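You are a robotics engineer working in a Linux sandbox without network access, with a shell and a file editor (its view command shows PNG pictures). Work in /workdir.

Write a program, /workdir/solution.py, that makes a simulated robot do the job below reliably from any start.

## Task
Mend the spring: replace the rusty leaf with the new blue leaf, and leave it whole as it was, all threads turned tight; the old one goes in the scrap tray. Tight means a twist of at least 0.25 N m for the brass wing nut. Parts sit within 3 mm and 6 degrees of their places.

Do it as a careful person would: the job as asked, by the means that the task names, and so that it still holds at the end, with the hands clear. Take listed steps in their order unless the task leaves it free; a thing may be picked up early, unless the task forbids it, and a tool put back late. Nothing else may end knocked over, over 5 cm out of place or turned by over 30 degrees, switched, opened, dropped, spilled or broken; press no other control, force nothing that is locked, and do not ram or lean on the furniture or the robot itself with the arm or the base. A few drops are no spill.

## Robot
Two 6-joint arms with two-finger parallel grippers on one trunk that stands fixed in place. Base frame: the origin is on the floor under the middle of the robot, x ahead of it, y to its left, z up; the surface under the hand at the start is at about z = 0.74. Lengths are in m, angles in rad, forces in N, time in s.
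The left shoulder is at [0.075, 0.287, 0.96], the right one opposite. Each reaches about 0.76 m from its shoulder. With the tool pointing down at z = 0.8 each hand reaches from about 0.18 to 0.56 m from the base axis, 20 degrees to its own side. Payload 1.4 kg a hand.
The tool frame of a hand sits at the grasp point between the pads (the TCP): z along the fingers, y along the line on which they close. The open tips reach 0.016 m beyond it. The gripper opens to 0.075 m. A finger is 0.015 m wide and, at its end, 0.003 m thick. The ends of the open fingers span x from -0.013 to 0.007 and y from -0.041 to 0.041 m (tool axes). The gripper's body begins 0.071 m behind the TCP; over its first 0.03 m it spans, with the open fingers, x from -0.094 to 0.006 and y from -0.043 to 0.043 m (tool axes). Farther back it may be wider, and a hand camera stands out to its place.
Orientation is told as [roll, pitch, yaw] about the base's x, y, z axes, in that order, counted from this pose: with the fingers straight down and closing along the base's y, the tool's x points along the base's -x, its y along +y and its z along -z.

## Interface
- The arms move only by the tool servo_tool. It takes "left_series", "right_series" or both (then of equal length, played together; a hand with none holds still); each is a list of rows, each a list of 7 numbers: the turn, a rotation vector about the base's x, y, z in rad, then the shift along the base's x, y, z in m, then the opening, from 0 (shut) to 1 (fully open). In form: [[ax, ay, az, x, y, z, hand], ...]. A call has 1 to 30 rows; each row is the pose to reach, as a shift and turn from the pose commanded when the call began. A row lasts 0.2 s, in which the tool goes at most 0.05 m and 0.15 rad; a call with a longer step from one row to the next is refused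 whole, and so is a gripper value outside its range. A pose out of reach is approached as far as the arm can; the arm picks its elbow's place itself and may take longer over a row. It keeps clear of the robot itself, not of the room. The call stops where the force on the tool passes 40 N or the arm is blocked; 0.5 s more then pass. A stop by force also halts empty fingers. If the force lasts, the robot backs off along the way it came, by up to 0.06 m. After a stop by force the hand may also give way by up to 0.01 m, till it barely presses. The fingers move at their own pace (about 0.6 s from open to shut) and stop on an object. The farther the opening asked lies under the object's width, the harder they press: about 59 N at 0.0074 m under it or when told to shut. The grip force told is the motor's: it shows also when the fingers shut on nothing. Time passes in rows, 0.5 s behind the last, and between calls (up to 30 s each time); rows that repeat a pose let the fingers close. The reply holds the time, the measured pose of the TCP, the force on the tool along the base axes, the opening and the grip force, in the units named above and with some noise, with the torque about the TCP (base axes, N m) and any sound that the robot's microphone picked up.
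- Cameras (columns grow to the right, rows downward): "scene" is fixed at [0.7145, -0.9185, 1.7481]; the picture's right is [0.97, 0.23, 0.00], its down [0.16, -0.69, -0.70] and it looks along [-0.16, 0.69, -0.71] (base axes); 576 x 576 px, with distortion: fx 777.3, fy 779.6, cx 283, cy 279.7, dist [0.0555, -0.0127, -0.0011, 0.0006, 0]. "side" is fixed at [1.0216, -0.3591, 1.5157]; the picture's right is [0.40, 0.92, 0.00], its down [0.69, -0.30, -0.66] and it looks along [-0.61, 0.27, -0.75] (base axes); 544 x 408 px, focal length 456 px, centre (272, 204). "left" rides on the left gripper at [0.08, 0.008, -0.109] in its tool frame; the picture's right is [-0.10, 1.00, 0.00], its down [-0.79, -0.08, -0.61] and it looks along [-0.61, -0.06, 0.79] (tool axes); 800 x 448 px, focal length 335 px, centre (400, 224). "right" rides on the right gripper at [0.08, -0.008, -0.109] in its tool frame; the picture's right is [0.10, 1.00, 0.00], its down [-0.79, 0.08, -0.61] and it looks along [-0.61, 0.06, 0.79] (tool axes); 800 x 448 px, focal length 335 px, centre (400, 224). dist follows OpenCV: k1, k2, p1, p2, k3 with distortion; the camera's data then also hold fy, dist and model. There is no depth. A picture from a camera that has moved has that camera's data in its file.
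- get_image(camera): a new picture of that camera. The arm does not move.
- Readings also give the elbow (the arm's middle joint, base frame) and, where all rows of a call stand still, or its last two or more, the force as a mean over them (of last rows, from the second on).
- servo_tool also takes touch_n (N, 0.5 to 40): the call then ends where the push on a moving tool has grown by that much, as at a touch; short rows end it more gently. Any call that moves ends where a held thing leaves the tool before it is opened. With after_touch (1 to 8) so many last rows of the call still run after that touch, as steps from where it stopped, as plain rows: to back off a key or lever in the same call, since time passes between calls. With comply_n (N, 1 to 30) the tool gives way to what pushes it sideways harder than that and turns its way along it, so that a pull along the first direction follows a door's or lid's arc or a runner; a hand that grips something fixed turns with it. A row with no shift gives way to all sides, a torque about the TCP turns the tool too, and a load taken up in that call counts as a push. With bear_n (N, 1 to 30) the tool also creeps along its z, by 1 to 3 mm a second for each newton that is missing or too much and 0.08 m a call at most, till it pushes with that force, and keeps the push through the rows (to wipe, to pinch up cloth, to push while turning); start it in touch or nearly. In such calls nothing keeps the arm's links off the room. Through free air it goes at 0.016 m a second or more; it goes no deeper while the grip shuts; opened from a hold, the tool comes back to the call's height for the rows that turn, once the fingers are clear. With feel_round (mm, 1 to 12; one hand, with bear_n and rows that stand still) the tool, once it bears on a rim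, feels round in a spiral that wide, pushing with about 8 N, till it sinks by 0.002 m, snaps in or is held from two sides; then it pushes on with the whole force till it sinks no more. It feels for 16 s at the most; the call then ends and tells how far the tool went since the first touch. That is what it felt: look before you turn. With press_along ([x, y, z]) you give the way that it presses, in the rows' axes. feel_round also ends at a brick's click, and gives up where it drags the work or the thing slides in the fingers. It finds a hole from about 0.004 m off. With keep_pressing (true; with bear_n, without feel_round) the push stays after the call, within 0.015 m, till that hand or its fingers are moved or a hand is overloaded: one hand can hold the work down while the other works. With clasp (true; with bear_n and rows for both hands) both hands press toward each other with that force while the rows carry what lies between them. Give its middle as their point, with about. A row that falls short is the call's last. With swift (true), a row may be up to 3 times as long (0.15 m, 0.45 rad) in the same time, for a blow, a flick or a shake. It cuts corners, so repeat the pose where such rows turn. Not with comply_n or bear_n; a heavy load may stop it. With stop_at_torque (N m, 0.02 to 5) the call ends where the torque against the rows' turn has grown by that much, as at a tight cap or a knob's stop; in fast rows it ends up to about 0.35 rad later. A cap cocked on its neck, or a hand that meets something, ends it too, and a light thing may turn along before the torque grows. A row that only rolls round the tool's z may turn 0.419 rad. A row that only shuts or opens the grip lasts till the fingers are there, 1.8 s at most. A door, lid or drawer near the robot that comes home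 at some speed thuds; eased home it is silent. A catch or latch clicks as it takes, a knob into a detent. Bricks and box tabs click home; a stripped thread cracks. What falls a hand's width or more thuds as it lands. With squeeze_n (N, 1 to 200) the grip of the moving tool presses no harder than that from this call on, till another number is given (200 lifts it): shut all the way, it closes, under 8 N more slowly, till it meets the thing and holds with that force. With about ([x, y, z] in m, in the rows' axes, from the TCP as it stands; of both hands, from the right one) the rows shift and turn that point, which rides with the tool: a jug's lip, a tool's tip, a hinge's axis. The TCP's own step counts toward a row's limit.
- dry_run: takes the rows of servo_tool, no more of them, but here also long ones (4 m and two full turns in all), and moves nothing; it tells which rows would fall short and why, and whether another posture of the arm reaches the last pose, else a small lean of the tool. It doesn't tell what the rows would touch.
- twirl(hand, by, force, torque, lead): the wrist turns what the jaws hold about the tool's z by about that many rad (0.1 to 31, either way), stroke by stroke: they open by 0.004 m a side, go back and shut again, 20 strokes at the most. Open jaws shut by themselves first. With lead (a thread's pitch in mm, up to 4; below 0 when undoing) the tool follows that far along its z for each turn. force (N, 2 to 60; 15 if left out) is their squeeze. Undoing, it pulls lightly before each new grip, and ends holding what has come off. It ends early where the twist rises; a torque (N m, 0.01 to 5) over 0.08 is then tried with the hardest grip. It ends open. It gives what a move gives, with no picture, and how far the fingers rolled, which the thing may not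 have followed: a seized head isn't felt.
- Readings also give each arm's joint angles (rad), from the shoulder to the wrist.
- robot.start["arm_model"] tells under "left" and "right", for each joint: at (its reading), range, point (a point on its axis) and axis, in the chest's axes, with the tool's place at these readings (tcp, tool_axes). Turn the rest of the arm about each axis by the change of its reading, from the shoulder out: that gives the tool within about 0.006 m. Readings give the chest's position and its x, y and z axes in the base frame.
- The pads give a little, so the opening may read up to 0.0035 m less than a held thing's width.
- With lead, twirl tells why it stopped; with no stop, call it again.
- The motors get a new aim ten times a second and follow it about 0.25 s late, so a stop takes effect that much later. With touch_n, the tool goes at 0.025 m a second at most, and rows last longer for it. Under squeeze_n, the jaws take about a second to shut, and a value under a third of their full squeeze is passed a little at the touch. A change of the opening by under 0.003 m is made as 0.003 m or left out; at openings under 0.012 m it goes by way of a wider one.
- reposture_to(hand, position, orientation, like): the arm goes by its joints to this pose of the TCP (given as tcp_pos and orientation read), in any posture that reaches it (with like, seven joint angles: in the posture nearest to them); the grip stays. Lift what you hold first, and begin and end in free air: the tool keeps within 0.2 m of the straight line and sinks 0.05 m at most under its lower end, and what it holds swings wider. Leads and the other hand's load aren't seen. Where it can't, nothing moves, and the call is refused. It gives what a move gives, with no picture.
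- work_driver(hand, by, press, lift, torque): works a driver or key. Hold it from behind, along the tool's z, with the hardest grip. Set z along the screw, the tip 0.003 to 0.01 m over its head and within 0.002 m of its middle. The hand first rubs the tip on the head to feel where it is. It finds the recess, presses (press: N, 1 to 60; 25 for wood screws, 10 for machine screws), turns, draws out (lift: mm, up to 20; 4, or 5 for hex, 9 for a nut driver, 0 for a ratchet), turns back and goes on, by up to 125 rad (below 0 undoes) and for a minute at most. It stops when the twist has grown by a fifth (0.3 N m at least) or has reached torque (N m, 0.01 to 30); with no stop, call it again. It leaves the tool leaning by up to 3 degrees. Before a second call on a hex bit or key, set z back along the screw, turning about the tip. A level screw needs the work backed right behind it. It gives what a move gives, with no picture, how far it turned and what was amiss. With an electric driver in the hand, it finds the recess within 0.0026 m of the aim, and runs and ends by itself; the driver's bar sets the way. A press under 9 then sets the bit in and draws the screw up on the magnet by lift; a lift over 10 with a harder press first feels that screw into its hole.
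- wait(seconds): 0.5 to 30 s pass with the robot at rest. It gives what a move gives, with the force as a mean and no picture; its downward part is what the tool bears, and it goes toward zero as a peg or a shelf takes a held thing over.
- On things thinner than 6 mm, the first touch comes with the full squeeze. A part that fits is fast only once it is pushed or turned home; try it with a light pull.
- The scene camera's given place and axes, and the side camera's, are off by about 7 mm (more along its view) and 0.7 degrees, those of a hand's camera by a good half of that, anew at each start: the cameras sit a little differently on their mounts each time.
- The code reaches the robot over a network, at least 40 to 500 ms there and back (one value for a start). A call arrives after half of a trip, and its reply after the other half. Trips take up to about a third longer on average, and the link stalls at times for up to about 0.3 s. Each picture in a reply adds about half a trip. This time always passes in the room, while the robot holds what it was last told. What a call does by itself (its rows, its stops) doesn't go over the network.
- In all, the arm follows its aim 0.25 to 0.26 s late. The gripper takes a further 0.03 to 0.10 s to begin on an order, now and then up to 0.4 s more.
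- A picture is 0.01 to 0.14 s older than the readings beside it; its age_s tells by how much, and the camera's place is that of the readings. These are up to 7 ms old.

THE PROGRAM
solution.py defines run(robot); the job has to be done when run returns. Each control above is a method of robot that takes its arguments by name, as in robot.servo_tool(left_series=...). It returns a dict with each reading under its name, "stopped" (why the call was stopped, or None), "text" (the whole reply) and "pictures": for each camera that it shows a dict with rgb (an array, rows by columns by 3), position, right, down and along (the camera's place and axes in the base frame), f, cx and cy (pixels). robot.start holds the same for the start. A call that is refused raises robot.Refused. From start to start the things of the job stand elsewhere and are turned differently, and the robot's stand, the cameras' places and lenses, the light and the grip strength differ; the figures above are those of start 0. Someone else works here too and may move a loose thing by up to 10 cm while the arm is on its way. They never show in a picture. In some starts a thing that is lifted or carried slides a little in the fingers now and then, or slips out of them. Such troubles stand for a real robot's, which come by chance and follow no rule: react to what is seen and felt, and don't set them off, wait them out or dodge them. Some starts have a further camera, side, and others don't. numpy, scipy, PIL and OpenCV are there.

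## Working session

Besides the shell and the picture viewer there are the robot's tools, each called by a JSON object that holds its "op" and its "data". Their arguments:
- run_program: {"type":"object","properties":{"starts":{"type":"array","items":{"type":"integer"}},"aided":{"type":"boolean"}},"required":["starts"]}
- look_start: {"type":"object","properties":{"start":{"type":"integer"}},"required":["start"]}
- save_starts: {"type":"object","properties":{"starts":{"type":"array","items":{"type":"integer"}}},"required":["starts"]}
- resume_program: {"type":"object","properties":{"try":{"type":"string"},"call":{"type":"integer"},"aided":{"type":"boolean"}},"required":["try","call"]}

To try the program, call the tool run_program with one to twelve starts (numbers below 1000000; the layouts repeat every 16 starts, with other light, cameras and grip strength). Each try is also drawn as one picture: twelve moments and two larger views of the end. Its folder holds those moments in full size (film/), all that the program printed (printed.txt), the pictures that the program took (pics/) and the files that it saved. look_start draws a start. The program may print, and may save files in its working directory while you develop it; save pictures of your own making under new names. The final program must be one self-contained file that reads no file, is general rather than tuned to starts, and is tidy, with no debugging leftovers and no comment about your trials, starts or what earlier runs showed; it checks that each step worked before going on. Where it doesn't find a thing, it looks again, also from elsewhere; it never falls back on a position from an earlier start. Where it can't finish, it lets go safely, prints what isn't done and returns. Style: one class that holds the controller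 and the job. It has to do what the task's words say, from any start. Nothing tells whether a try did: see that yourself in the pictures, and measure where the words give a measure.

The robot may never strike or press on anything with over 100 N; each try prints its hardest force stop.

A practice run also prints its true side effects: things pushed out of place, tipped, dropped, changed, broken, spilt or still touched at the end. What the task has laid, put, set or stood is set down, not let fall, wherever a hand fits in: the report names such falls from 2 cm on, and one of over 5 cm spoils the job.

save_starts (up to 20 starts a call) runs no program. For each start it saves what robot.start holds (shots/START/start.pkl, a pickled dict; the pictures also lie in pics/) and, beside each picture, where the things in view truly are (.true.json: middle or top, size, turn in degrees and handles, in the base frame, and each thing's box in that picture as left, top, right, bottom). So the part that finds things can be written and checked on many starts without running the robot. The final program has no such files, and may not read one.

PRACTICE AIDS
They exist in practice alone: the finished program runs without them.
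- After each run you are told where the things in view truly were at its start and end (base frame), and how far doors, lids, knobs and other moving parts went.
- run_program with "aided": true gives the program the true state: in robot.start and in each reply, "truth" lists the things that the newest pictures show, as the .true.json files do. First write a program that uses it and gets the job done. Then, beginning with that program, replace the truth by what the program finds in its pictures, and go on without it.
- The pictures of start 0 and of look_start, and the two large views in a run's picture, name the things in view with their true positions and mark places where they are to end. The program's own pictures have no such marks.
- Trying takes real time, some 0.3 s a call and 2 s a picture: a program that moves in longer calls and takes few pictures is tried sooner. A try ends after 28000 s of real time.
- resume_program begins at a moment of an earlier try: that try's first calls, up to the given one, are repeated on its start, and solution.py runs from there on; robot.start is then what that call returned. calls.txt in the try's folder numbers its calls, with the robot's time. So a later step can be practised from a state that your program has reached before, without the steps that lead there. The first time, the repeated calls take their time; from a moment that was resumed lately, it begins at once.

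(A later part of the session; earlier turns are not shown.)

```bash
cd /workdir && sed -n 1,420p src/e_job.py
```

```text
    # ------------------------------------------------------------ handling

    def sight(self, hand, name, reach):
        """Measure a part that is not in a hand, and search round its place if it has been moved."""
        view, part = self.look(hand), self.parts[name]
        if part.fitted:
            seen = self.measure_fitted(view, name)
        else:
            before = part.pose
            seen = self.measure_lying(view, name, reach) and near(before, part.pose, reach + 2, 90)
            seen = seen or self.find_loose([view], name, before[:2, 3], 140, part.floor)
        if not seen:
            self.forget(name)
        require(seen, f"the {name} is not where it was")

    def give_up(self, name):
        """Where there is no way to take a part, it is looked for anew at the next try."""
        self.forget(name)
        require(False, f"no hand can get at the {name}")

    def grasp(self, name, plan, opening=None):
        """Take hold of a part. plan() gives the hand, the grip and its purpose, and is asked again if the part moved."""
        part = self.parts[name]
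        for _ in range(5):
            self.find(name)
            hand, pinched, purpose = plan() or self.give_up(name)
            arm, planned = self.arms[hand], part.pose
            self.park(*(other for other in HANDS if other != hand))
            arm.opening = arm.let_go = opening or part.opening
            self.travel(hand, shift(z=24 if part.fitted else 70) @ part.pose @ pinched, 4.0 if part.fitted else 12.0)
            self.sight(hand, name, 30)
            if not part.fitted and near(part.pose, planned, 10, 8):
                self.move(hand, shift(z=24) @ part.pose @ pinched, tolerance=4.0)
                self.sight(hand, name, 6)
            if near(part.pose, planned, 10, 25 if name == "nut" else 8):
                break
        else:
            require(False, f"the {name} doesn't stay in its place")
        if opening:
            self.move(hand, shift(z=20) @ part.pose @ pinched, tolerance=(1.5, 1.5, 3))
        self.move(hand, part.pose @ pinched, tolerance=(2, 2, 1.2), stride=8.0)
        self.set_opening(hand, 0)
        # The jaws centre the part between them; along their faces it stays as it lay.
        part.pose = nudge(inv(pinched), gap(inv(pinched), inv(self.tool(hand)) @ part.pose) * (1, 0, 1, 0, 1, 0))
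        arm.held, arm.grasped = name, part.pose
        if not self.holding(hand):
            self.take_readings(self.robot.wait(seconds=1.0))
        require(self.holding(hand), f"the {name} is not well between the fingers")
        return hand, purpose

    def holding(self, hand):
        arm = self.arms[hand]
        return abs(arm.width - self.parts[arm.held].width) < 2.5

    def release(self, hand):
        """Stop pushing, and open the fingers."""
        arm = self.arms[hand]
        part = self.parts[arm.held]
        part.pose, arm.held, arm.load = self.place_of(arm.held), None, 0.0
        self.drive(hand, self.tool(hand))
        self.set_opening(hand, arm.let_go)

    def rise(self, hand, height=35.0):
        self.move(hand, shift(z=height) @ self.tool(hand), stride=10.0)

    def aim_held(self, hand, pose):
        """The tool's pose that puts the held part at this pose."""
        return pose @ inv(self.parts[self.arms[hand].held].pose)

    def lift_out(self, hand):
        """Draw the held part out of the spring, or lift it off the table."""
        arm, start = self.arms[hand], self.tool(hand)
        part = self.parts[arm.held]
        arm.load = part.weight
        if part.fitted and "leaf" in arm.held and self.bite > 3:
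            self.press(hand, shift(z=22) @ start)
            if -self.reply[hand + "_force"][2] > part.weight + 5.5:
                arm.load, self.bite = 0.0, self.bite - 1.3
                self.press(hand, start)
                raise RuntimeError("the fingers have caught the leaf below too")
        self.move(hand, (part.way_out if part.fitted else shift(z=35)) @ start, stride=5.0)
        part.fitted, part.floor = False, 0.0

    def creep(self, hand, goal, along, step, aside=(0, 0), sway=0.0):
        """Inch the held part along a line to the goal. Tells whether it got there.

        After each step the hand steers back to the line, or sways round it, and where the part sticks it
        pushes a little harder. Sideways the wrist is softer than downward, so it may lag farther.
        """
        arm, aim = self.arms[hand], self.aim_held(hand, goal)
        across, sag, behind = np.array([(1, 0, 0), np.cross(along, (1, 0, 0))]), arm.sag, 0.0
        left = wanted = gap(self.tool(hand), aim)[:3] @ along
        for k in range(30):
            if left < 1 or behind > max(9 + 2 * step, 17 * along @ INWARD):
                break
            wanted = max(min(left - step, wanted), 0)
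            offset = aside + sway * k * np.array([np.cos(2.4 * k), np.sin(2.4 * k)])
            self.press(hand, shift(*(offset @ across - wanted * along)) @ aim)
            self.take_up(hand)
            left = gap(self.tool(hand), aim)[:3] @ along
            behind += left - wanted
        arm.sag, arm.lead = sag, np.clip(arm.lead + arm.sag - sag, -JOINT_FRICTION, JOINT_FRICTION)
        return left < 1

    def ease_off(self, hand, mouth):
        """Stop pushing and look. Gives how far the held part is from the mouth, and the line of sight to it."""
        self.press(hand, self.tool(hand))
        camera, place = self.measure_held(hand).pose, self.place_of(self.arms[hand].held)
        return gap(mouth, place)[:3], gap(camera, place)[:3]

    def correct_held(self, hand, step):
        """Move the held part's pose by what a touch has shown: a picture doesn't tell its distance well."""
        arm = self.arms[hand]
        arm.grasped = self.parts[arm.held].pose = inv(self.tool(hand)) @ shift(*step) @ self.place_of(arm.held)

    def seek(self, hand, mouth, along, depth):
        """Bring the held part to where it meets a hole or the bolt, and feel it in by this depth."""
        arm, part = self.arms[hand], self.parts[self.arms[hand].held]
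        for aside in (AIMS[0], AIMS[0], *AIMS, *2.2 * AIMS[1:3]):
            self.move(hand, self.aim_held(hand, shift(*-5 * along) @ mouth), tolerance=2.5, stride=6.0)
            self.measure_held(hand)
            in_hand = part.pose
            self.creep(hand, shift(*-0.5 * along) @ mouth, along, 4, aside)
            sunk = self.creep(hand, shift(*(depth + 2) * along) @ mouth, along, 1.5, aside, 0.13)
            off, ray = self.ease_off(hand, mouth)
            if sunk and off @ along > depth and norm(np.cross(off, along)) < 4:
                part.pose, part.fitted = in_hand, True
                return
            if abs(off @ along) < depth:
                self.correct_held(hand, -ray / (ray @ along) * np.clip(off @ along, -2, 2))
        require(False, f"the {arm.held} doesn't go in")

    def set_down(self, hand, goal):
        """Lower the held part till the support bears it, let go, and see that it stays."""
        arm, name = self.arms[hand], self.arms[hand].held
        self.creep(hand, shift(z=3) @ goal, DOWN, 6, sway=0.1)
        require(self.place_of(name)[2, 3] < goal[2, 3] + 16, f"the {name} doesn't come down")
        arm.load = 0.0
        self.press(hand, self.aim_held(hand, shift(z=-2) @ goal))
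        self.release(hand)
        self.rise(hand)
        self.sight(hand, name, 10)

    def lay(self, hand, goal):
        self.travel(hand, self.aim_held(hand, shift(z=25) @ goal))
        self.measure_held(hand)
        self.set_down(hand, goal)

    def drag(self, name):
        part = self.parts[name]
        if part.fitted or part.floor:
            self.give_up(name)
        hand, way = self.grasp(name, partial(self.plan_drag, name), part.width + DRAG_PLAY)
        arm = self.arms[hand]
        arm.load = part.weight * 125 / (125 + norm(part.pose[:3, 3]))
        self.move(hand, *(self.aim_held(hand, shift(z=DRAG_LIFT) @ pose) for pose in way), stride=8.0)
        self.set_down(hand, way[-1])

    def turn_over(self, name):
        """Turn a leaf that lies on its back, in a grip so light that it swivels between the fingers."""
        hand, way = self.grasp(name, partial(self.plan_turn, name))
        arm, place = self.arms[hand], self.place_of(name)
        place = level(*place[:2, 3], 0, heading(place))[0] @ self.parts[name].rest
        try:
            self.play(hand, [arm.command], squeeze_n=2.4 * self.parts[name].weight)
            self.move(hand, *place @ way, stride=12.0, tolerance=4.0)
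        finally:
            self.play(hand, [arm.command], squeeze_n=200)
        self.release(hand)
        self.parts[name].pose = place
        self.forget(name)
        self.rise(hand)

    def free(self, name):
        """Slide a leaf out from under what keeps it from being lifted."""
        for _ in range(6):
            self.find(name)
            if self.choose(name, self.destinations(name)) or self.choose(name, *self.free_spots(name, np.inf)):
                return
            self.drag(name)
        require(False, f"the {name} can't be got free")

    def plan_pick(self, name, goals, costs=0.0):
        """As choose. The fingers reach only part way down a leaf that is on the spring, and deeper on a loose one."""
        part, plan = self.parts[name], self.choose(name, goals, costs)
        if plan and "leaf" in name and self.upright(name):
            plan[1] = shift(z=LEAF_BITE - (self.bite if part.fitted else min(9, part.rest[2, 3] - 2.5))) @ plan[1]
        return plan

    def plan_aside(self, name):
        spot = self.parts[name].spot
        return (spot is not None and self.plan_pick(name, spot[None])) or self.plan_pick(name, *self.free_spots(name))

    def put_aside(self, name):
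        hand, goal = self.grasp(name, partial(self.plan_aside, name))
        self.lift_out(hand)
        self.lay(hand, goal)
        self.parts[name].spot = None

    def lay_aside(self, hand):
        """Find a place for the part in the hand, and lay it there."""
        name = self.arms[hand].held
        plan = self.plan_aside(name)
        require(plan, f"there is no room for the {name}")
        self.travel(hand, self.aim_held(hand, shift(z=30) @ plan[2]))
        self.set_down(hand, plan[2])
        self.parts[name].spot = None

    def fetch(self, name):
        """Pick a part up with a grip that gets it to its destination, by way of other places if need be."""
        for _ in range(8):
            self.find(name)
            ready = self.upright(name) or name == "rusty leaf"
            if not ready and "leaf" in name and self.plan_turn(name):
                self.turn_over(name)
            elif self.choose(name, self.destinations(name)):
                hand, goal = self.grasp(name, lambda: self.plan_pick(name, self.destinations(name)))
                self.lift_out(hand)
                if self.upright(name) or name == "rusty leaf":
                    return hand, goal
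                self.lay(hand, goal)
            elif self.choose(name, *self.free_spots(name, np.inf)):
                self.put_aside(name)
            else:
                self.drag(name)
        require(False, f"the {name} can't be brought to its place")

    # ------------------------------------------------------------ the nut

    def on_nut(self, yaw, height):
        return shift(z=height) @ turn("z", yaw) @ self.strokes.grip

    def sweep(self, start, end, height):
        """Tool poses that turn the nut from one yaw to another and follow its thread."""
        yaws = np.linspace(start, end, int(abs(end - start) / 7) + 2)[1:]
        return [self.on_nut(yaw, height + (yaw - start) / 360 * NUT_PITCH) for yaw in yaws]

    def grip_nut(self, begin, sense):
        """Grip the nut's hub across its wings, as near to the yaw begin as they allow. Gives the yaw and the height."""
        nut = self.parts["nut"]

        def plan():
            yaw = begin + sense * max((sense * (heading(nut.pose) - begin) + 25) % 180 - 25, 0)
            return self.strokes.hand, inv(nut.pose) @ self.on_nut(yaw, nut.pose[2, 3]), yaw

        return self.grasp("nut", plan)[1], self.place_of("nut")[2, 3]

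    def unscrew(self):
        hand, nut = self.strokes.hand, self.parts["nut"]
        for _ in range(24):
            self.find("nut")
            if not nut.fitted:
                self.take_off("nut")
                return
            yaw, height = self.grip_nut(self.strokes.low, 1)
            self.press(hand, *self.sweep(yaw, self.strokes.high, height + 1), stride=30.0)
            if height > 97:
                self.press(hand, self.on_nut(self.strokes.high, height + 25))
                if self.place_of("nut")[2, 3] > height + 12:
                    nut.fitted = False
                    self.measure_held(hand)
                    self.lay_aside(hand)
                    return
                self.press(hand, self.on_nut(self.strokes.high, height))
            self.release(hand)
            nut.pose[2, 3] = height + NUT_PITCH / 2
        require(False, "the nut doesn't come off")

    def twist(self, hand):
        """The torque with which the resting hand turns the nut clockwise."""
        self.take_readings(self.robot.wait(seconds=0.5))
        return self.reply[hand + "_moment"][2]

    def start_nut(self):
        """Set the nut on the bolt. It sinks only a little, so its rim first feels how high the bolt's top is."""
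        hand = self.fetch("nut")[0]
        top = level(0, 0, BOLT_TOP, heading(self.on_nut(self.strokes.high, 0) @ self.parts["nut"].pose))[0]
        self.travel(hand, self.aim_held(hand, top @ shift(y=7, z=20)))
        self.move(hand, self.aim_held(hand, top @ shift(y=7, z=7)), tolerance=2.5, stride=6.0)
        self.measure_held(hand)
        self.creep(hand, top @ shift(y=7, z=-7), DOWN, 2.5)
        off, ray = self.ease_off(hand, top)
        require(abs(off[2]) < 6, "the nut has missed the bolt")
        self.correct_held(hand, -ray / ray[2] * off[2])
        self.rise(hand, 6)
        self.seek(hand, top, DOWN, 1.4)

    def screw_on(self):
        hand, nut, low = self.strokes.hand, self.parts["nut"], self.strokes.low
        for _ in range(30):
            self.find("nut")
            if nut.fitted:
                yaw, height = self.grip_nut(self.strokes.high, -1)
            else:
                self.start_nut()
                yaw, height = self.strokes.high, NUT_MIDWAY
            stop = self.drive(hand, *self.sweep(yaw, low, height - 1), stop_at_torque=0.35)
            require(self.holding(hand), "the nut has slipped out")
            tight = stop and self.tighten(hand)
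            self.release(hand)
            nut.pose[2, 3] = max(height - NUT_PITCH / 2, 92)
            if tight:
                self.rise(hand)
                self.sight(hand, "nut", 0)
                if nut.pose[2, 3] < NUT_MIDWAY:
                    return
                self.unscrew()
        require(False, "the nut doesn't get tight")

    def tighten(self, hand):
        """Turn the seated nut on in small steps. Tells whether it got tight before the stroke ran out."""
        low, height = self.strokes.low, self.place_of("nut")[2, 3]
        reached, twist = low + (heading(self.tool(hand) @ inv(self.strokes.grip)) - low + 90) % 360 - 90, 0
        for yaw in np.arange(reached - 4, low - 16, -4):
            self.press(hand, self.on_nut(yaw, height - 1))
            twist = self.twist(hand)
            if twist > NUT_TIGHT:
                break
        return twist > 0.7 * NUT_TIGHT

    # ------------------------------------------------------------ the job

    def survey(self):
        pictures = self.robot.start["pictures"]
        for hand in HANDS:
            self.calibrate_mount(hand, pictures[hand])
        require(self.find_stand(pictures), "the spring is nowhere to be seen")
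        for hand in HANDS:
            self.look(hand, pictures[hand])
        views = self.survey_views()
        require(views[0].sure, "the spring is not where it seemed to be")
        for name in ("blue leaf", "tray"):
            self.find_loose(views, name, (0, -50), 430)
            self.find(name)

    def make_room(self):
        """Get the blue leaf to where it can be lifted, and keep a spot for each part that comes off."""
        self.free("blue leaf")
        self.plan_strokes()
        for name in ("rusty leaf", "short leaf", "nut", "left pin", "right pin"):
            if name != "rusty leaf" or not self.choose(name, self.destinations(name)):
                self.parts[name].spot = (self.choose(name, *self.free_spots(name)) or [None])[-1]

    def take_off(self, name):
        self.find(name)
        if self.parts[name].fitted or self.parts[name].floor:
            self.put_aside(name)

    def scrap(self, may_wait=False):
        """Take the rusty leaf to the tray. While the table is too crowded for that, it may wait off the spring."""
        name, tray = "rusty leaf", self.parts["tray"]
        self.find("tray")
        self.find(name)
        if not self.in_tray(name) and not self.choose(name, self.destinations(name)):
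            self.take_off(name)
        if self.in_tray(name) or (may_wait and not self.choose(name, self.destinations(name))):
            return
        hand, goal = self.fetch(name)
        inside = inv(tray.pose) @ goal
        self.travel(hand, self.aim_held(hand, shift(z=45) @ goal))
        view = self.measure_held(hand)
        if not (self.measure_lying(view, "tray", 10) or self.find_loose([view], "tray", tray.pose[:2, 3], 140)):
            self.lay_aside(hand)
            self.forget("tray")
            require(False, "the tray is not where it was")
        self.move(hand, self.aim_held(hand, shift(z=35) @ tray.pose @ inside))
        self.set_down(hand, tray.pose @ inside)
        require(self.in_tray(name), "the rusty leaf is not in the tray")

    def stack(self, name):
        hand, goal = self.fetch(name)
        part, mouth = self.parts[name], shift(z=BOLT_TOP + LEAF_THICKNESS - goal[2, 3]) @ goal
        # Over the bolt the leaf hides the spring from the camera, so the hand first looks from beside it.
        self.travel(hand, self.aim_held(hand, shift(y=-55, z=15) @ mouth))
        self.measure_held(hand)
        self.seek(hand, mouth, DOWN, 5)
        self.set_down(hand, goal)
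        require(near(part.pose, goal, 4, 3), f"the {name} doesn't sit in its place")

    def push_home(self, hand):
        """Push a pin that is in the near hole on through the far one, at other angles if it misses that."""
        name = self.arms[hand].held
        home = self.parts[name].home
        for pitch, yaw in (*2 * AIMS, AIMS[0]):
            goal = shift(home[0, 3], -20, PIN_HOLE_Z) @ turn("x", pitch) @ turn("z", yaw) @ shift(y=PIN_HOME_Y + 20)
            self.creep(hand, shift(y=-12) @ goal, INWARD, 7)
            if self.place_of(name)[1, 3] < PIN_MOUTH_Y + 15:
                self.move(hand, shift(y=-25) @ self.tool(hand), stride=5.0)
                self.parts[name].fitted = False
                require(False, f"the {name} has missed its hole")
            self.creep(hand, goal, INWARD, 3, sway=0.13)
            self.press(hand, self.aim_held(hand, goal), push=8 * INWARD)
            if self.place_of(name)[1, 3] > PIN_HOME_Y - 2.5:
                break
            self.press(hand, self.aim_held(hand, shift(y=-16) @ goal))
        self.press(hand, self.aim_held(hand, home), push=3 * INWARD)
        self.release(hand)
        self.rise(hand)

    def inspect_pin(self, name):
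        """Look at a pin from along the spring, where it shows how far it is in."""
        yaws, leans = np.array(list(product(range(-60, 241, 15), (0, 12, 25, 35)))).T
        tools = np.array([shift(self.parts[name].home[0, 3], -30, 145) @ turn("z", yaw)
                          @ grip((-25 - 1.7 * lean, 0, 0), 0, lean) for yaw, lean in zip(yaws, leans)])
        hand = self.take_post(tools, 8 * np.sin(np.radians(yaws)) ** 2 + leans / 30)
        require(hand, f"no camera can get a view of the {name}")
        self.sight(hand, name, 0)

    def insert(self, name):
        part = self.parts[name]
        mouth = shift(part.home[0, 3], PIN_MOUTH_Y, PIN_HOLE_Z)
        for _ in range(3):
            self.find(name)
            if part.fitted:
                hand = self.grasp(name, partial(self.choose, name, part.home[None], start=part.home))[0]
            else:
                hand = self.fetch(name)[0]
                self.travel(hand, self.aim_held(hand, shift(y=-14) @ mouth))
                self.seek(hand, mouth, INWARD, 7)
```

```bash
cd /workdir && sed -n 420,500p src/e_job.py && sed -n 1,380p src/d_ctl.py
```

```text
                self.seek(hand, mouth, INWARD, 7)
            self.push_home(hand)
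            self.inspect_pin(name)
            if near(part.pose, part.home, 1.8, 4.5):
                return
        require(near(part.pose, part.home, 2.8, 45), f"the {name} is not home")

    def steps(self):
        return [("look the bench over", self.survey),
                ("make room", self.make_room),
                ("take out the left pin", partial(self.take_off, "left pin")),
                ("take out the right pin", partial(self.take_off, "right pin")),
                ("take off the nut", self.unscrew),
                ("take off the short leaf", partial(self.take_off, "short leaf")),
                ("take off the rusty leaf", partial(self.scrap, may_wait=True)),
                ("put on the blue leaf", partial(self.stack, "blue leaf")),
                ("put on the short leaf", partial(self.stack, "short leaf")),
                ("screw the nut tight", self.screw_on),
                ("put in the left pin", partial(self.insert, "left pin")),
                ("put in the right pin", partial(self.insert, "right pin")),
                ("put the rusty leaf in the tray", self.scrap),
                ("move the hands clear", partial(self.park, *HANDS))]

    def recover(self):
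        """After a trouble, note where the hands were, to shun that next time, and leave them empty and clear."""
        self.take_readings(self.robot.wait(seconds=1.0))
        for hand, arm in self.arms.items():
            name = arm.held
            arm.setbacks.append(self.tool(hand))
            if name and self.holding(hand) and not self.parts[name].fitted:
                self.parts[name].spot = None
                self.rise(hand, 15)
                self.lay_aside(hand)
            elif name:
                self.release(hand)
                self.forget(name)
            if not arm.parked and self.sightings and self.tool(hand)[2, 3] < 150:
                self.drive(hand, shift(z=35) @ self.tool(hand), stride=10.0)

    def let_go(self):
        """Lower whatever is still in a hand onto what lies below it, and open."""
        for hand, arm in self.arms.items():
            if arm.held:
                name, place = arm.held, self.place_of(arm.held)
                self.attempt(partial(self.creep, hand, shift(z=-place[2, 3]) @ place, DOWN, 8))
                self.release(hand)
                self.forget(name)
                self.rise(hand)

    def attempt(self, action):
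        try:
            action()
        except Exception as trouble:
            print("Trouble:", trouble)
            return False
        return True

    def mend(self):
        """Do the steps in their order, and try each a few times."""
        steps, troubles = self.steps(), 0
        while steps and troubles < 12:
            self.daring = min(troubles // 2, 1)
            if self.attempt(steps[0][1]):
                steps, troubles = steps[1:], 0
                for arm in self.arms.values():
                    arm.setbacks.clear()
            else:
                troubles += 1
                if not any(self.attempt(self.recover) for _ in range(2)):
                    self.attempt(self.let_go)
        if steps:
            self.attempt(partial(self.park, *HANDS))
            print("Not done:", "; ".join(title for title, _ in steps))
        else:
            print("The spring is mended.")


def run(robot):
    SpringMender(robot).mend()



# ---------------------------------------------------------------- the things of the job

def loose_part(shape, home, lies, fitted=True, weight=0.0, **fitting):
    """A thing of the job. Its pose counts from the tool while it is held, and is None while unknown.

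    On the spring, freedom bounds the steps that it can make from its home, play tells how far from there to
    look for it, and way_out how it comes off. Each way in which it can lie loose, the usual one first, has
    its rest pose, grips with their costs for carrying it, and handles for dragging it.
    """
    return SimpleNamespace(shape=shape, home=home, lies=lies, fitted=fitted, pose=home if fitted else None, floor=0.0,
                           spot=None, last_seen=shift(y=-120), weight=weight, fitters=HANDS, **lies[0], **fitting)


def leaf_part(half_length, material, top, rest_height, fitted=True):
    """A leaf is held across its middle, whether it lies arch up or on its back."""
    handles = [((x, 0), yaw) for x in (0, -35, 35, -65, 65, -100, 100) for yaw in (0, 180) if abs(x) < half_length - 15]
    lies = [dict(rest=rest, width=35.0, opening=53.0, handles=handles,
                 grips=[(lean / 25, inv(rest) @ pinch((0, 0, height), yaw, lean))
                        for yaw in (0, 180) for lean in (0, 10, 18, 25, 31, 36, 40)])
            for rest, height in ((shift(z=rest_height), rest_height - LEAF_BITE), (turn("x", 180), 2.3))]
    return loose_part(leaf_solid(half_length, material), shift(z=top), lies, fitted, 0.043 * half_length,
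                      way_out=shift(z=35), freedom=np.outer((-4, 4), (0, 0, 0, 0, 0, 1)),
                      play=[spread((0.7, 0.7, 1), (0.7, 0.7, 3)), spread((1, 1, 10), (3, 3, 8)),
                            spread((10, 6, 12), (5, 6, 8))])


def pin_part(x):
    lie = dict(rest=shift(z=7), width=13.0, opening=31.0, handles=[((0, 9), 90), ((0, 9), -90)],
               grips=[(abs(lean - 30) / 10, pinch((0, 6, -4.5), 90, lean)) for lean in (25, 30, 35, 40)])
    return loose_part(pin_solid(), shift(x, PIN_HOME_Y, 82.5) @ turn("x", 1.8), [lie],
                      way_out=shift(y=-65), freedom=np.outer((-40, 0), (0, 1, 0, 0, 0, 0)),
                      play=[spread((0.5, 2, 0.4), (0.7, 3, 1)), spread((1, 25, 1), 3)])


def nut_part():
    """The nut is held by its hub while it is upright, and by the tips of its wings while it is tipped over."""
    lies = [dict(rest=np.eye(4), width=20.0, opening=62.0, grips=[],
                 handles=[((0, 0), yaw) for yaw in (-20, 0, 20, 160, 180, 200)])]
    for rest in (tipped_nut(123), tipped_nut(90, 20), tipped_nut(90, -20)):
        wing = carry(rest, np.array([0, 0, 15]))[1]
        lies.append(dict(rest=rest, width=48.0, opening=66.0, handles=[((0, wing), 90), ((0, wing), -90)],
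                         grips=[(0.0, inv(rest) @ pinch((0, wing + lean / 14, 2), 90 * side, lean * side))
                                for side in (1, -1) for lean in (-30, -15, 0, 15, 30, 37, 43)]))
    return loose_part(nut_solid(), shift(z=92), lies, way_out=shift(z=20),
                      freedom=np.array([(0, 0, 0, 0, 0, -4), (0, 0, 10, 0, 0, 4)]),
                      play=[spread((0.3, 0.3, 1.5), (0.5, 0.5, 10)), spread((0.5, 0.5, 4), (1, 1, 50)),
                            spread((1.5, 1.5, 3), (8, 8, 40))])


def require(condition, trouble):
    if not condition:
        raise RuntimeError(trouble)


class SpringMender:
    """Steers the arms by what the cameras see, and does the job with them."""

    def __init__(self, robot):
        self.robot = robot
        self.arms = {hand: read_arm(robot.start, hand) for hand in HANDS}
        self.base = np.eye(4)
        self.sightings = []
        self.woods = {}
        self.daring = 0.0
        self.bite = LEAF_BITE - 0.3
        self.votes = np.zeros((2, len(AXES[0]), len(AXES[1])))
        self.take_readings(robot.start)
        self.parts = {
            "stand": loose_part(stand_solid(), np.eye(4), [dict(rest=np.eye(4))]),
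            "rusty leaf": leaf_part(130, RUST, 84, 17.4),
            "short leaf": leaf_part(85, DARK, 92, 11.2),
            "blue leaf": leaf_part(130, BLUE, 84, 17.4, fitted=False),
            "nut": nut_part(),
            "left pin": pin_part(-CLIP_X),
            "right pin": pin_part(CLIP_X),
            "tray": loose_part(tray_solid(), None, [dict(rest=np.eye(4))], fitted=False)}

    # ------------------------------------------------------------ where the hands are

    def take_readings(self, reply):
        self.reply = reply
        for hand, arm in self.arms.items():
            arm.width = reply[hand + "_grip_width"] * 1000
            self.set_joints(hand, reading_pose(reply, hand), np.array(reply[hand + "_joint angles"])[arm.real])

    def set_joints(self, hand, reading, guess):
        arm = self.arms[hand]
        joints = inverse(arm, reading, guess, 0.3)
        arm.travel += norm(joints - arm.joints)
        arm.joints = joints

    def node(self, hand, joints):
        """A posture of an arm, with the tool's pose as the motors tell it."""
        arm = self.arms[hand]
        pose, jacobian = forward(arm, joints)
        pose = self.base @ pose
        return SimpleNamespace(hand=hand, joints=joints, load=arm.load, pose=pose,
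                               travel=arm.travel + norm(joints - arm.joints),
                               basis=error_basis(pose, np.kron(np.eye(2), self.base[:3, :3]) @ jacobian))

    def shared_error(self, node, others):
        bases = np.array([other.basis for other in others])
        return np.einsum("af,nf,nbf->anb", node.basis, error_variances(node, others), bases).reshape(6, -1)

    def learn(self, node, true_pose, covariance):
        """Add a sighting to the Gaussian process that tells how far the motors' readings are off."""
        node.error, node.noise = gap(node.pose, true_pose), covariance + spread(0.1, 0.03)
        self.sightings = self.sightings[:10] + self.sightings[10:][-110:] + [node]
        gram = np.vstack([self.shared_error(each, self.sightings) for each in self.sightings])
        for i, each in enumerate(self.sightings):
            gram[6 * i:6 * i + 6, 6 * i:6 * i + 6] += each.noise
        self.precision = inv(gram)
        weights = self.precision @ np.concatenate([each.error for each in self.sightings])
        self.terms = np.array([w @ each.basis for w, each in zip(weights.reshape(-1, 6), self.sightings)])

    def error_terms(self, node):
        if not self.sightings:
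            return np.zeros(node.basis.shape[1])
        return (error_variances(node, self.sightings) * self.terms).sum(0)

    def doubt(self, node):
        covariance = self.shared_error(node, [node])
        if self.sightings:
            shared = self.shared_error(node, self.sightings)
            covariance = covariance - shared @ self.precision @ shared.T
        return (covariance + covariance.T) / 2

    def robot_frame(self):
        """Where the robot's base stands, by all sightings so far."""
        return nudge(np.eye(4), self.error_terms(self.node("left", self.arms["left"].joints))[:6]) @ self.base

    def tool(self, hand, joints=None):
        """The true pose of the tool, now or at other joint angles."""
        node = self.node(hand, self.arms[hand].joints if joints is None else joints)
        return nudge(node.pose, node.basis @ self.error_terms(node))

    def joints_for(self, hand, goal, joints):
        """The joint angles, near the given ones, that truly bring the tool to the goal."""
        for _ in range(4):
            before, node = joints, self.node(hand, joints)
            reading = inv(self.base) @ nudge(goal, -node.basis @ self.error_terms(node))
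            joints = inverse(self.arms[hand], reading, joints)
            if np.abs(joints - before).max() < 0.004:
                break
        return joints

    # ------------------------------------------------------------ moving

    def play(self, hand, commands, **options):
        """Send the arm through these joint angles. Tells why it stopped, if it did."""
        arm = self.arms[hand]
        while commands:
            commands, start = in_short_steps(arm, [arm.command, *commands]), forward(arm, arm.command)[0]
            steps = [gap(start, forward(arm, joints)[0]) for joints in commands[:30]]
            rows = [[*step[3:].tolist(), *(step[:3] / 1000).tolist(), arm.opening / FULL_OPENING] for step in steps]
            self.take_readings(self.robot.servo_tool(**{hand + "_series": rows}, **options))
            if self.reply["stopped"]:
                arm.command, arm.lead = arm.joints, -arm.sag
                return self.reply["stopped"]
            arm.command = arm.joints + commands[-1] - arm.aim if self.fell_short() else commands[len(rows) - 1]
            commands = commands[30:]
        return None

    def fell_short(self):
        return "out of reach" in self.reply["text"]

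    def drive(self, hand, *goals, stride=30.0, push=(0, 0, 0), **options):
        """Go through the goals in straight lines, leading each joint by its friction, its sag and the force on it."""
        arm = self.arms[hand]
        arm.parked, force = False, np.add(push, (0, 0, arm.load)) @ self.base[:3, :3]
        pose, joints, commands = self.tool(hand), arm.joints, []
        for goal in goals:
            way = gap(pose, goal)
            count = max(int(max(norm(way[:3]) / stride, norm(way[3:]) / 0.13)) + 1, 3 // len(goals))
            for share in np.arange(1, count + 1) / count:
                arm.aim = self.joints_for(hand, nudge(pose, way * share), joints)
                arm.lead, joints = friction_lead(arm.lead, arm.aim - joints), arm.aim
                command = arm.aim + arm.lead + arm.sag + force @ forward(arm, joints)[1][:3] / JOINT_STIFFNESS
                commands.append(np.clip(command, *arm.limits))
            pose = goal
        return self.play(hand, commands + commands[-1:], **options)

    def press(self, hand, *goals, stride=4.0, push=(0, 0, 0)):
        """Drive toward a pose that something may keep the hand from, and push on that with a force."""
        stop = self.drive(hand, *goals, stride=stride, push=push)
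        require(not stop, stop)

    def take_up(self, hand):
        """Add to the joints' lead what they fell short by in the last move."""
        arm = self.arms[hand]
        short = np.clip(arm.aim - arm.joints, -0.03, 0.03) * (not self.fell_short())
        arm.sag, arm.lead = arm.sag + 0.2 * short, arm.lead + 0.7 * short

    def move(self, hand, *goals, tolerance=12.0, stride=30.0):
        """Drive through free air, then correct the last pose till it is within the tolerance."""
        arm = self.arms[hand]
        sag, misses = arm.sag, []
        while len(misses) < 10:
            self.press(hand, *(goals[-1:] if misses else goals), stride=stride)
            off = gap(self.tool(hand), goals[-1])
            misses.append(norm(off[:3]))
            hindered = self.fell_short() or norm(np.add(self.reply[hand + "_force"], (0, 0, arm.load))) > 6
            if hindered and len(misses) > 2 and min(misses[-3:]) > 4:
                arm.sag, arm.lead = sag, arm.lead + arm.sag - sag
                break
            self.take_up(hand)
            if norm(off[:3] / tolerance) < 1 and norm(off[3:]) < 0.015 + 0.004 * np.max(tolerance):
                return
        require(misses[-1] < 15, f"something is in the {hand} hand's way")

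    def set_opening(self, hand, opening):
        arm = self.arms[hand]
        arm.opening = float(opening)
        self.play(hand, [arm.command])

    def route(self, hand, goal):
        """Tool poses on the way to the goal, in an arc over the work and round what stands higher."""
        arm, start, robot = self.arms[hand], self.tool(hand), self.robot_frame()
        way = gap(start, goal)
        count = int(max(norm(way[:2]) / 22, norm(way[3:]) / 0.11)) + 2
        direct = np.array([self.tool(hand, joints) for joints in
                           np.linspace(arm.joints, self.joints_for(hand, goal, arm.zero), count)])
        direct[:, 2, 3], share = np.linspace((start[2, 3], 0), (goal[2, 3], 1), count).T
        points, field = hand_points(hand, max(arm.opening, arm.width)), overhead(self.obstacles(arm.held))
        if arm.held:
            points = np.vstack([points, carry(self.parts[arm.held].pose, self.parts[arm.held].shape.points)])
        routes = []
        for bulge, angle in [(0, 0), *product((35, 70, 110), np.arange(8) * np.pi / 4)]:
            route = direct.copy()
            route[:, :2, 3] += np.outer(np.minimum(2 - np.abs(4 * share - 2), 1), (np.cos(angle), np.sin(angle))) * bulge
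            heights, low = route[:, 2, 3], np.ones(count, bool)
            enough = np.minimum(clearance(field, level(0, 0, np.maximum(180 - heights, 0), 0) @ route, points) - 1, 18)
            while low.any():
                low[low] = clearance(field, route[low], points) < enough[low]
                heights[low] += 6
            arch = np.minimum(np.maximum.accumulate(heights), np.maximum.accumulate(heights[::-1])[::-1])
            heights[:] = np.maximum(heights, np.minimum(ndimage.maximum_filter1d(arch, 5), 185))
            for _ in range(12):
                beyond = np.isinf(strain(arm, inv(robot) @ route))
                inward = carry(robot, arm.points[0])[:2] - route[beyond, :2, 3]
                route[beyond, :2, 3] += 3 * inward / norm(inward, axis=1)[:, None]
            crowded = (np.maximum(18 - clearance(field, route, points), 0) ** 2).sum()
            routes.append((crowded + bulge / 2 + 100 * beyond.sum(), route))
            if crowded < 15:
                break
        return min(routes, key=lambda each: each[0])[1]

    def travel(self, hand, goal, tolerance=12.0):
        self.move(hand, *self.route(hand, goal), goal, tolerance=tolerance)

    def park(self, *hands):
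        for hand in hands:
            if not self.arms[hand].parked:
                self.travel(hand, self.robot_frame() @ grip((275, 365 if hand == "left" else -365, 1000), 0, 3), 25.0)
                self.arms[hand].parked = True

    # ------------------------------------------------------------ seeing

    def place_of(self, name):
        for hand, arm in self.arms.items():
            if arm.held == name:
                return self.tool(hand) @ self.parts[name].pose
        return self.parts[name].pose

    def bodies(self, view):
        """All that is known to stand before the camera, in its frame."""
        bodies = {name: (part.shape, inv(view.pose) @ self.place_of(name))
                  for name, part in self.parts.items() if part.pose is not None}
        bodies["trunk"] = (TRUNK, inv(view.pose) @ self.robot_frame())
        if view.camera in HANDS:
            arm = self.arms[view.camera]
            bodies["gripper"] = (gripper_solid(view.camera, arm.width), inv(arm.mount))
        return bodies

    def picture(self, camera):
        return self.robot.get_image(camera=camera)["pictures"][camera]

    def calibrate_mount(self, hand, picture):
        """Find how the camera sits on its hand from the outline of the open fingers."""
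        arm, view = self.arms[hand], read_picture(picture)
        arm.told_mount = inv(forward(arm, arm.joints)[0]) @ view.told
        shape = gripper_solid(hand, arm.width)
        view.size = view.size - (0, 18)
        points, across = outline(view, {"gripper": (shape, inv(arm.told_mount))}, ["gripper"], 3.0)
        bright = np.maximum(np.clip((view.shade.mean(2) - 135) / 25, 0, 1), 1 - view.maps[DARK] * 3).clip(0, 1)
        best = np.zeros(3)
        for span, blur in ((12, 5), (3, 2), (1, 1)):
            grid = np.stack(np.meshgrid(*[np.linspace(-span, span, 13)] * 3), -1).reshape(-1, 3)
            offsets = best + grid * (0.8, 0.8, 1.5)
            image, pixels = cv2.GaussianBlur(bright, (0, 0), blur), project(view, points + offsets[:, None])
            contrast = pick(image, pixels + 1.5 * blur * across) - pick(image, pixels - 1.5 * blur * across)
            best = offsets[contrast.mean(1).argmax()]
        anchor = shift(*best)
        result = fit(view, {"gripper": (shape, anchor @ inv(arm.told_mount))}, ["gripper"], anchor, spread(3, 0.45))
        arm.mount = arm.told_mount @ inv(anchor @ nudge(np.eye(4), result.step))
        return result.agreement > 0.4

    def find_stand(self, pictures):
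        """Set the frame of the stand from the picture that shows the whole spring best."""
        whole = {name: (part.shape, part.pose) for name, part in self.parts.items() if part.fitted}
        found = []
        for camera, picture in pictures.items():
            view = read_picture(picture)
            view.pose, self.woods[camera] = shift(z=-TABLE_HEIGHT) @ view.told, view.wood
            place, score = spot(view, whole, (450, 0), 450)
            found.append((score * (0.75 if camera in HANDS else 1), place))
        score, place = max(found, key=lambda each: each[0])
        self.base, self.sightings = inv(shift(z=TABLE_HEIGHT) @ place), []
        return score > 0.17

    def look(self, camera, picture=None):
        """Take a picture, and measure the camera's pose by the spring wherever that shows in it."""
        view = read_picture(picture or self.picture(camera), self.woods[camera])
        view.camera = camera
        if camera in HANDS:
            arm = self.arms[camera]
            self.set_joints(camera, view.told @ inv(arm.told_mount), arm.joints)
            node, pivot = self.node(camera, arm.joints), self.tool(camera)
            view.pose, covariance = pivot @ arm.mount, 2 * self.doubt(node) + spread(1.5, 0.5)
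        else:
            pivot, covariance = np.eye(4), spread((20, 20, 12), (0.8, 0.8, 2.5))
            view.pose = self.robot_frame() @ view.told
        bodies, anchor = self.bodies(view), shift(*pivot[:3, 3])
        world = [name for name in bodies if name not in ("gripper", *(arm.held for arm in self.arms.values()))]
        result = fit(view, bodies, [name for name in world if name in self.parts and self.parts[name].fitted],
                     inv(view.pose) @ anchor, covariance, world)
        view.sure = result.agreement > 0.45 and len(result.points) > 200
        if view.sure:
            correction = anchor @ inv(nudge(np.eye(4), result.step)) @ inv(anchor)
            view.pose = correction @ view.pose
            if camera in HANDS:
                trust = min(len(result.points) / 600, 1) ** 2
                self.learn(node, correction @ pivot, inv(trust * result.information + inv(covariance)))
                view.pose = self.tool(camera) @ arm.mount
        if camera in HANDS and self.sightings:
            shown = np.float32(~cover(view, self.bodies(view).values()))
            self.votes += [plan_view(view, image, (0, 0), AXES[0][-1], CELL, 0).T
                           for image in (shown * view.maps[WOOD], shown)]
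        return view

    def measure(self, view, name, covariance, least=0.45):
        """Refine the pose of a part from a picture. Gives how well it matches, or zero if it doesn't show there."""
        bodies, part = self.bodies(view), self.parts[name]
        result = fit(view, bodies, [name], bodies[name][1], covariance)
        if result.agreement < least or result.score < 0.65:
            return 0.0
        part.pose = part.pose @ nudge(np.eye(4), result.step)
        return result.agreement * result.score

    def measure_lying(self, view, name, reach):
        """Measure a part that lies within about this reach of its pose: flat, or else propped up on something."""
        part = self.parts[name]
        floor = TRAY_FLOOR if self.in_tray(name) else part.floor
        given, flat = part.pose, level(*part.pose[:2, 3], floor, heading(part.pose))[0] @ part.rest
        best = (0.0, flat)
        for pose, height, tilt, worth in ((flat, 0.3, 0.2, 1), (flat, 3, 1.5, 0.87), (given, 7, 8, 0.75), (None, 3, 8, 0.75)):
            if best[0] < 0.58:
                part.pose = part.pose if pose is None else pose
                covariance = spread((reach / 2, reach / 2, height), (tilt, tilt, 2 + reach / 4))
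                match = self.measure(view, name, turned_spread(covariance, part.rest), 0.45 / worth)
                best = max(best, (worth * match, part.pose), key=lambda each: each[0])
        match, part.pose = best
        if self.daring:
            # Where its true tilt has led nowhere, the part is handled as if it lay flat.
            part.pose[:3, :3] = (turn("z", heading(part.pose)) @ part.rest)[:3, :3]
        return match

    def measure_fitted(self, view, name):
        """Measure a part that is on the spring, where it can't sit lower than its home. Tells whether it is there."""
        part = self.parts[name]
        likely = nudge(part.home, np.clip(gap(part.home, part.pose), *part.freedom))
        for covariance in part.play:
            part.pose = likely
            if self.measure(view, name, covariance) and part.pose[2, 3] > part.home[2, 3] - 5:
                return True
        return False
```

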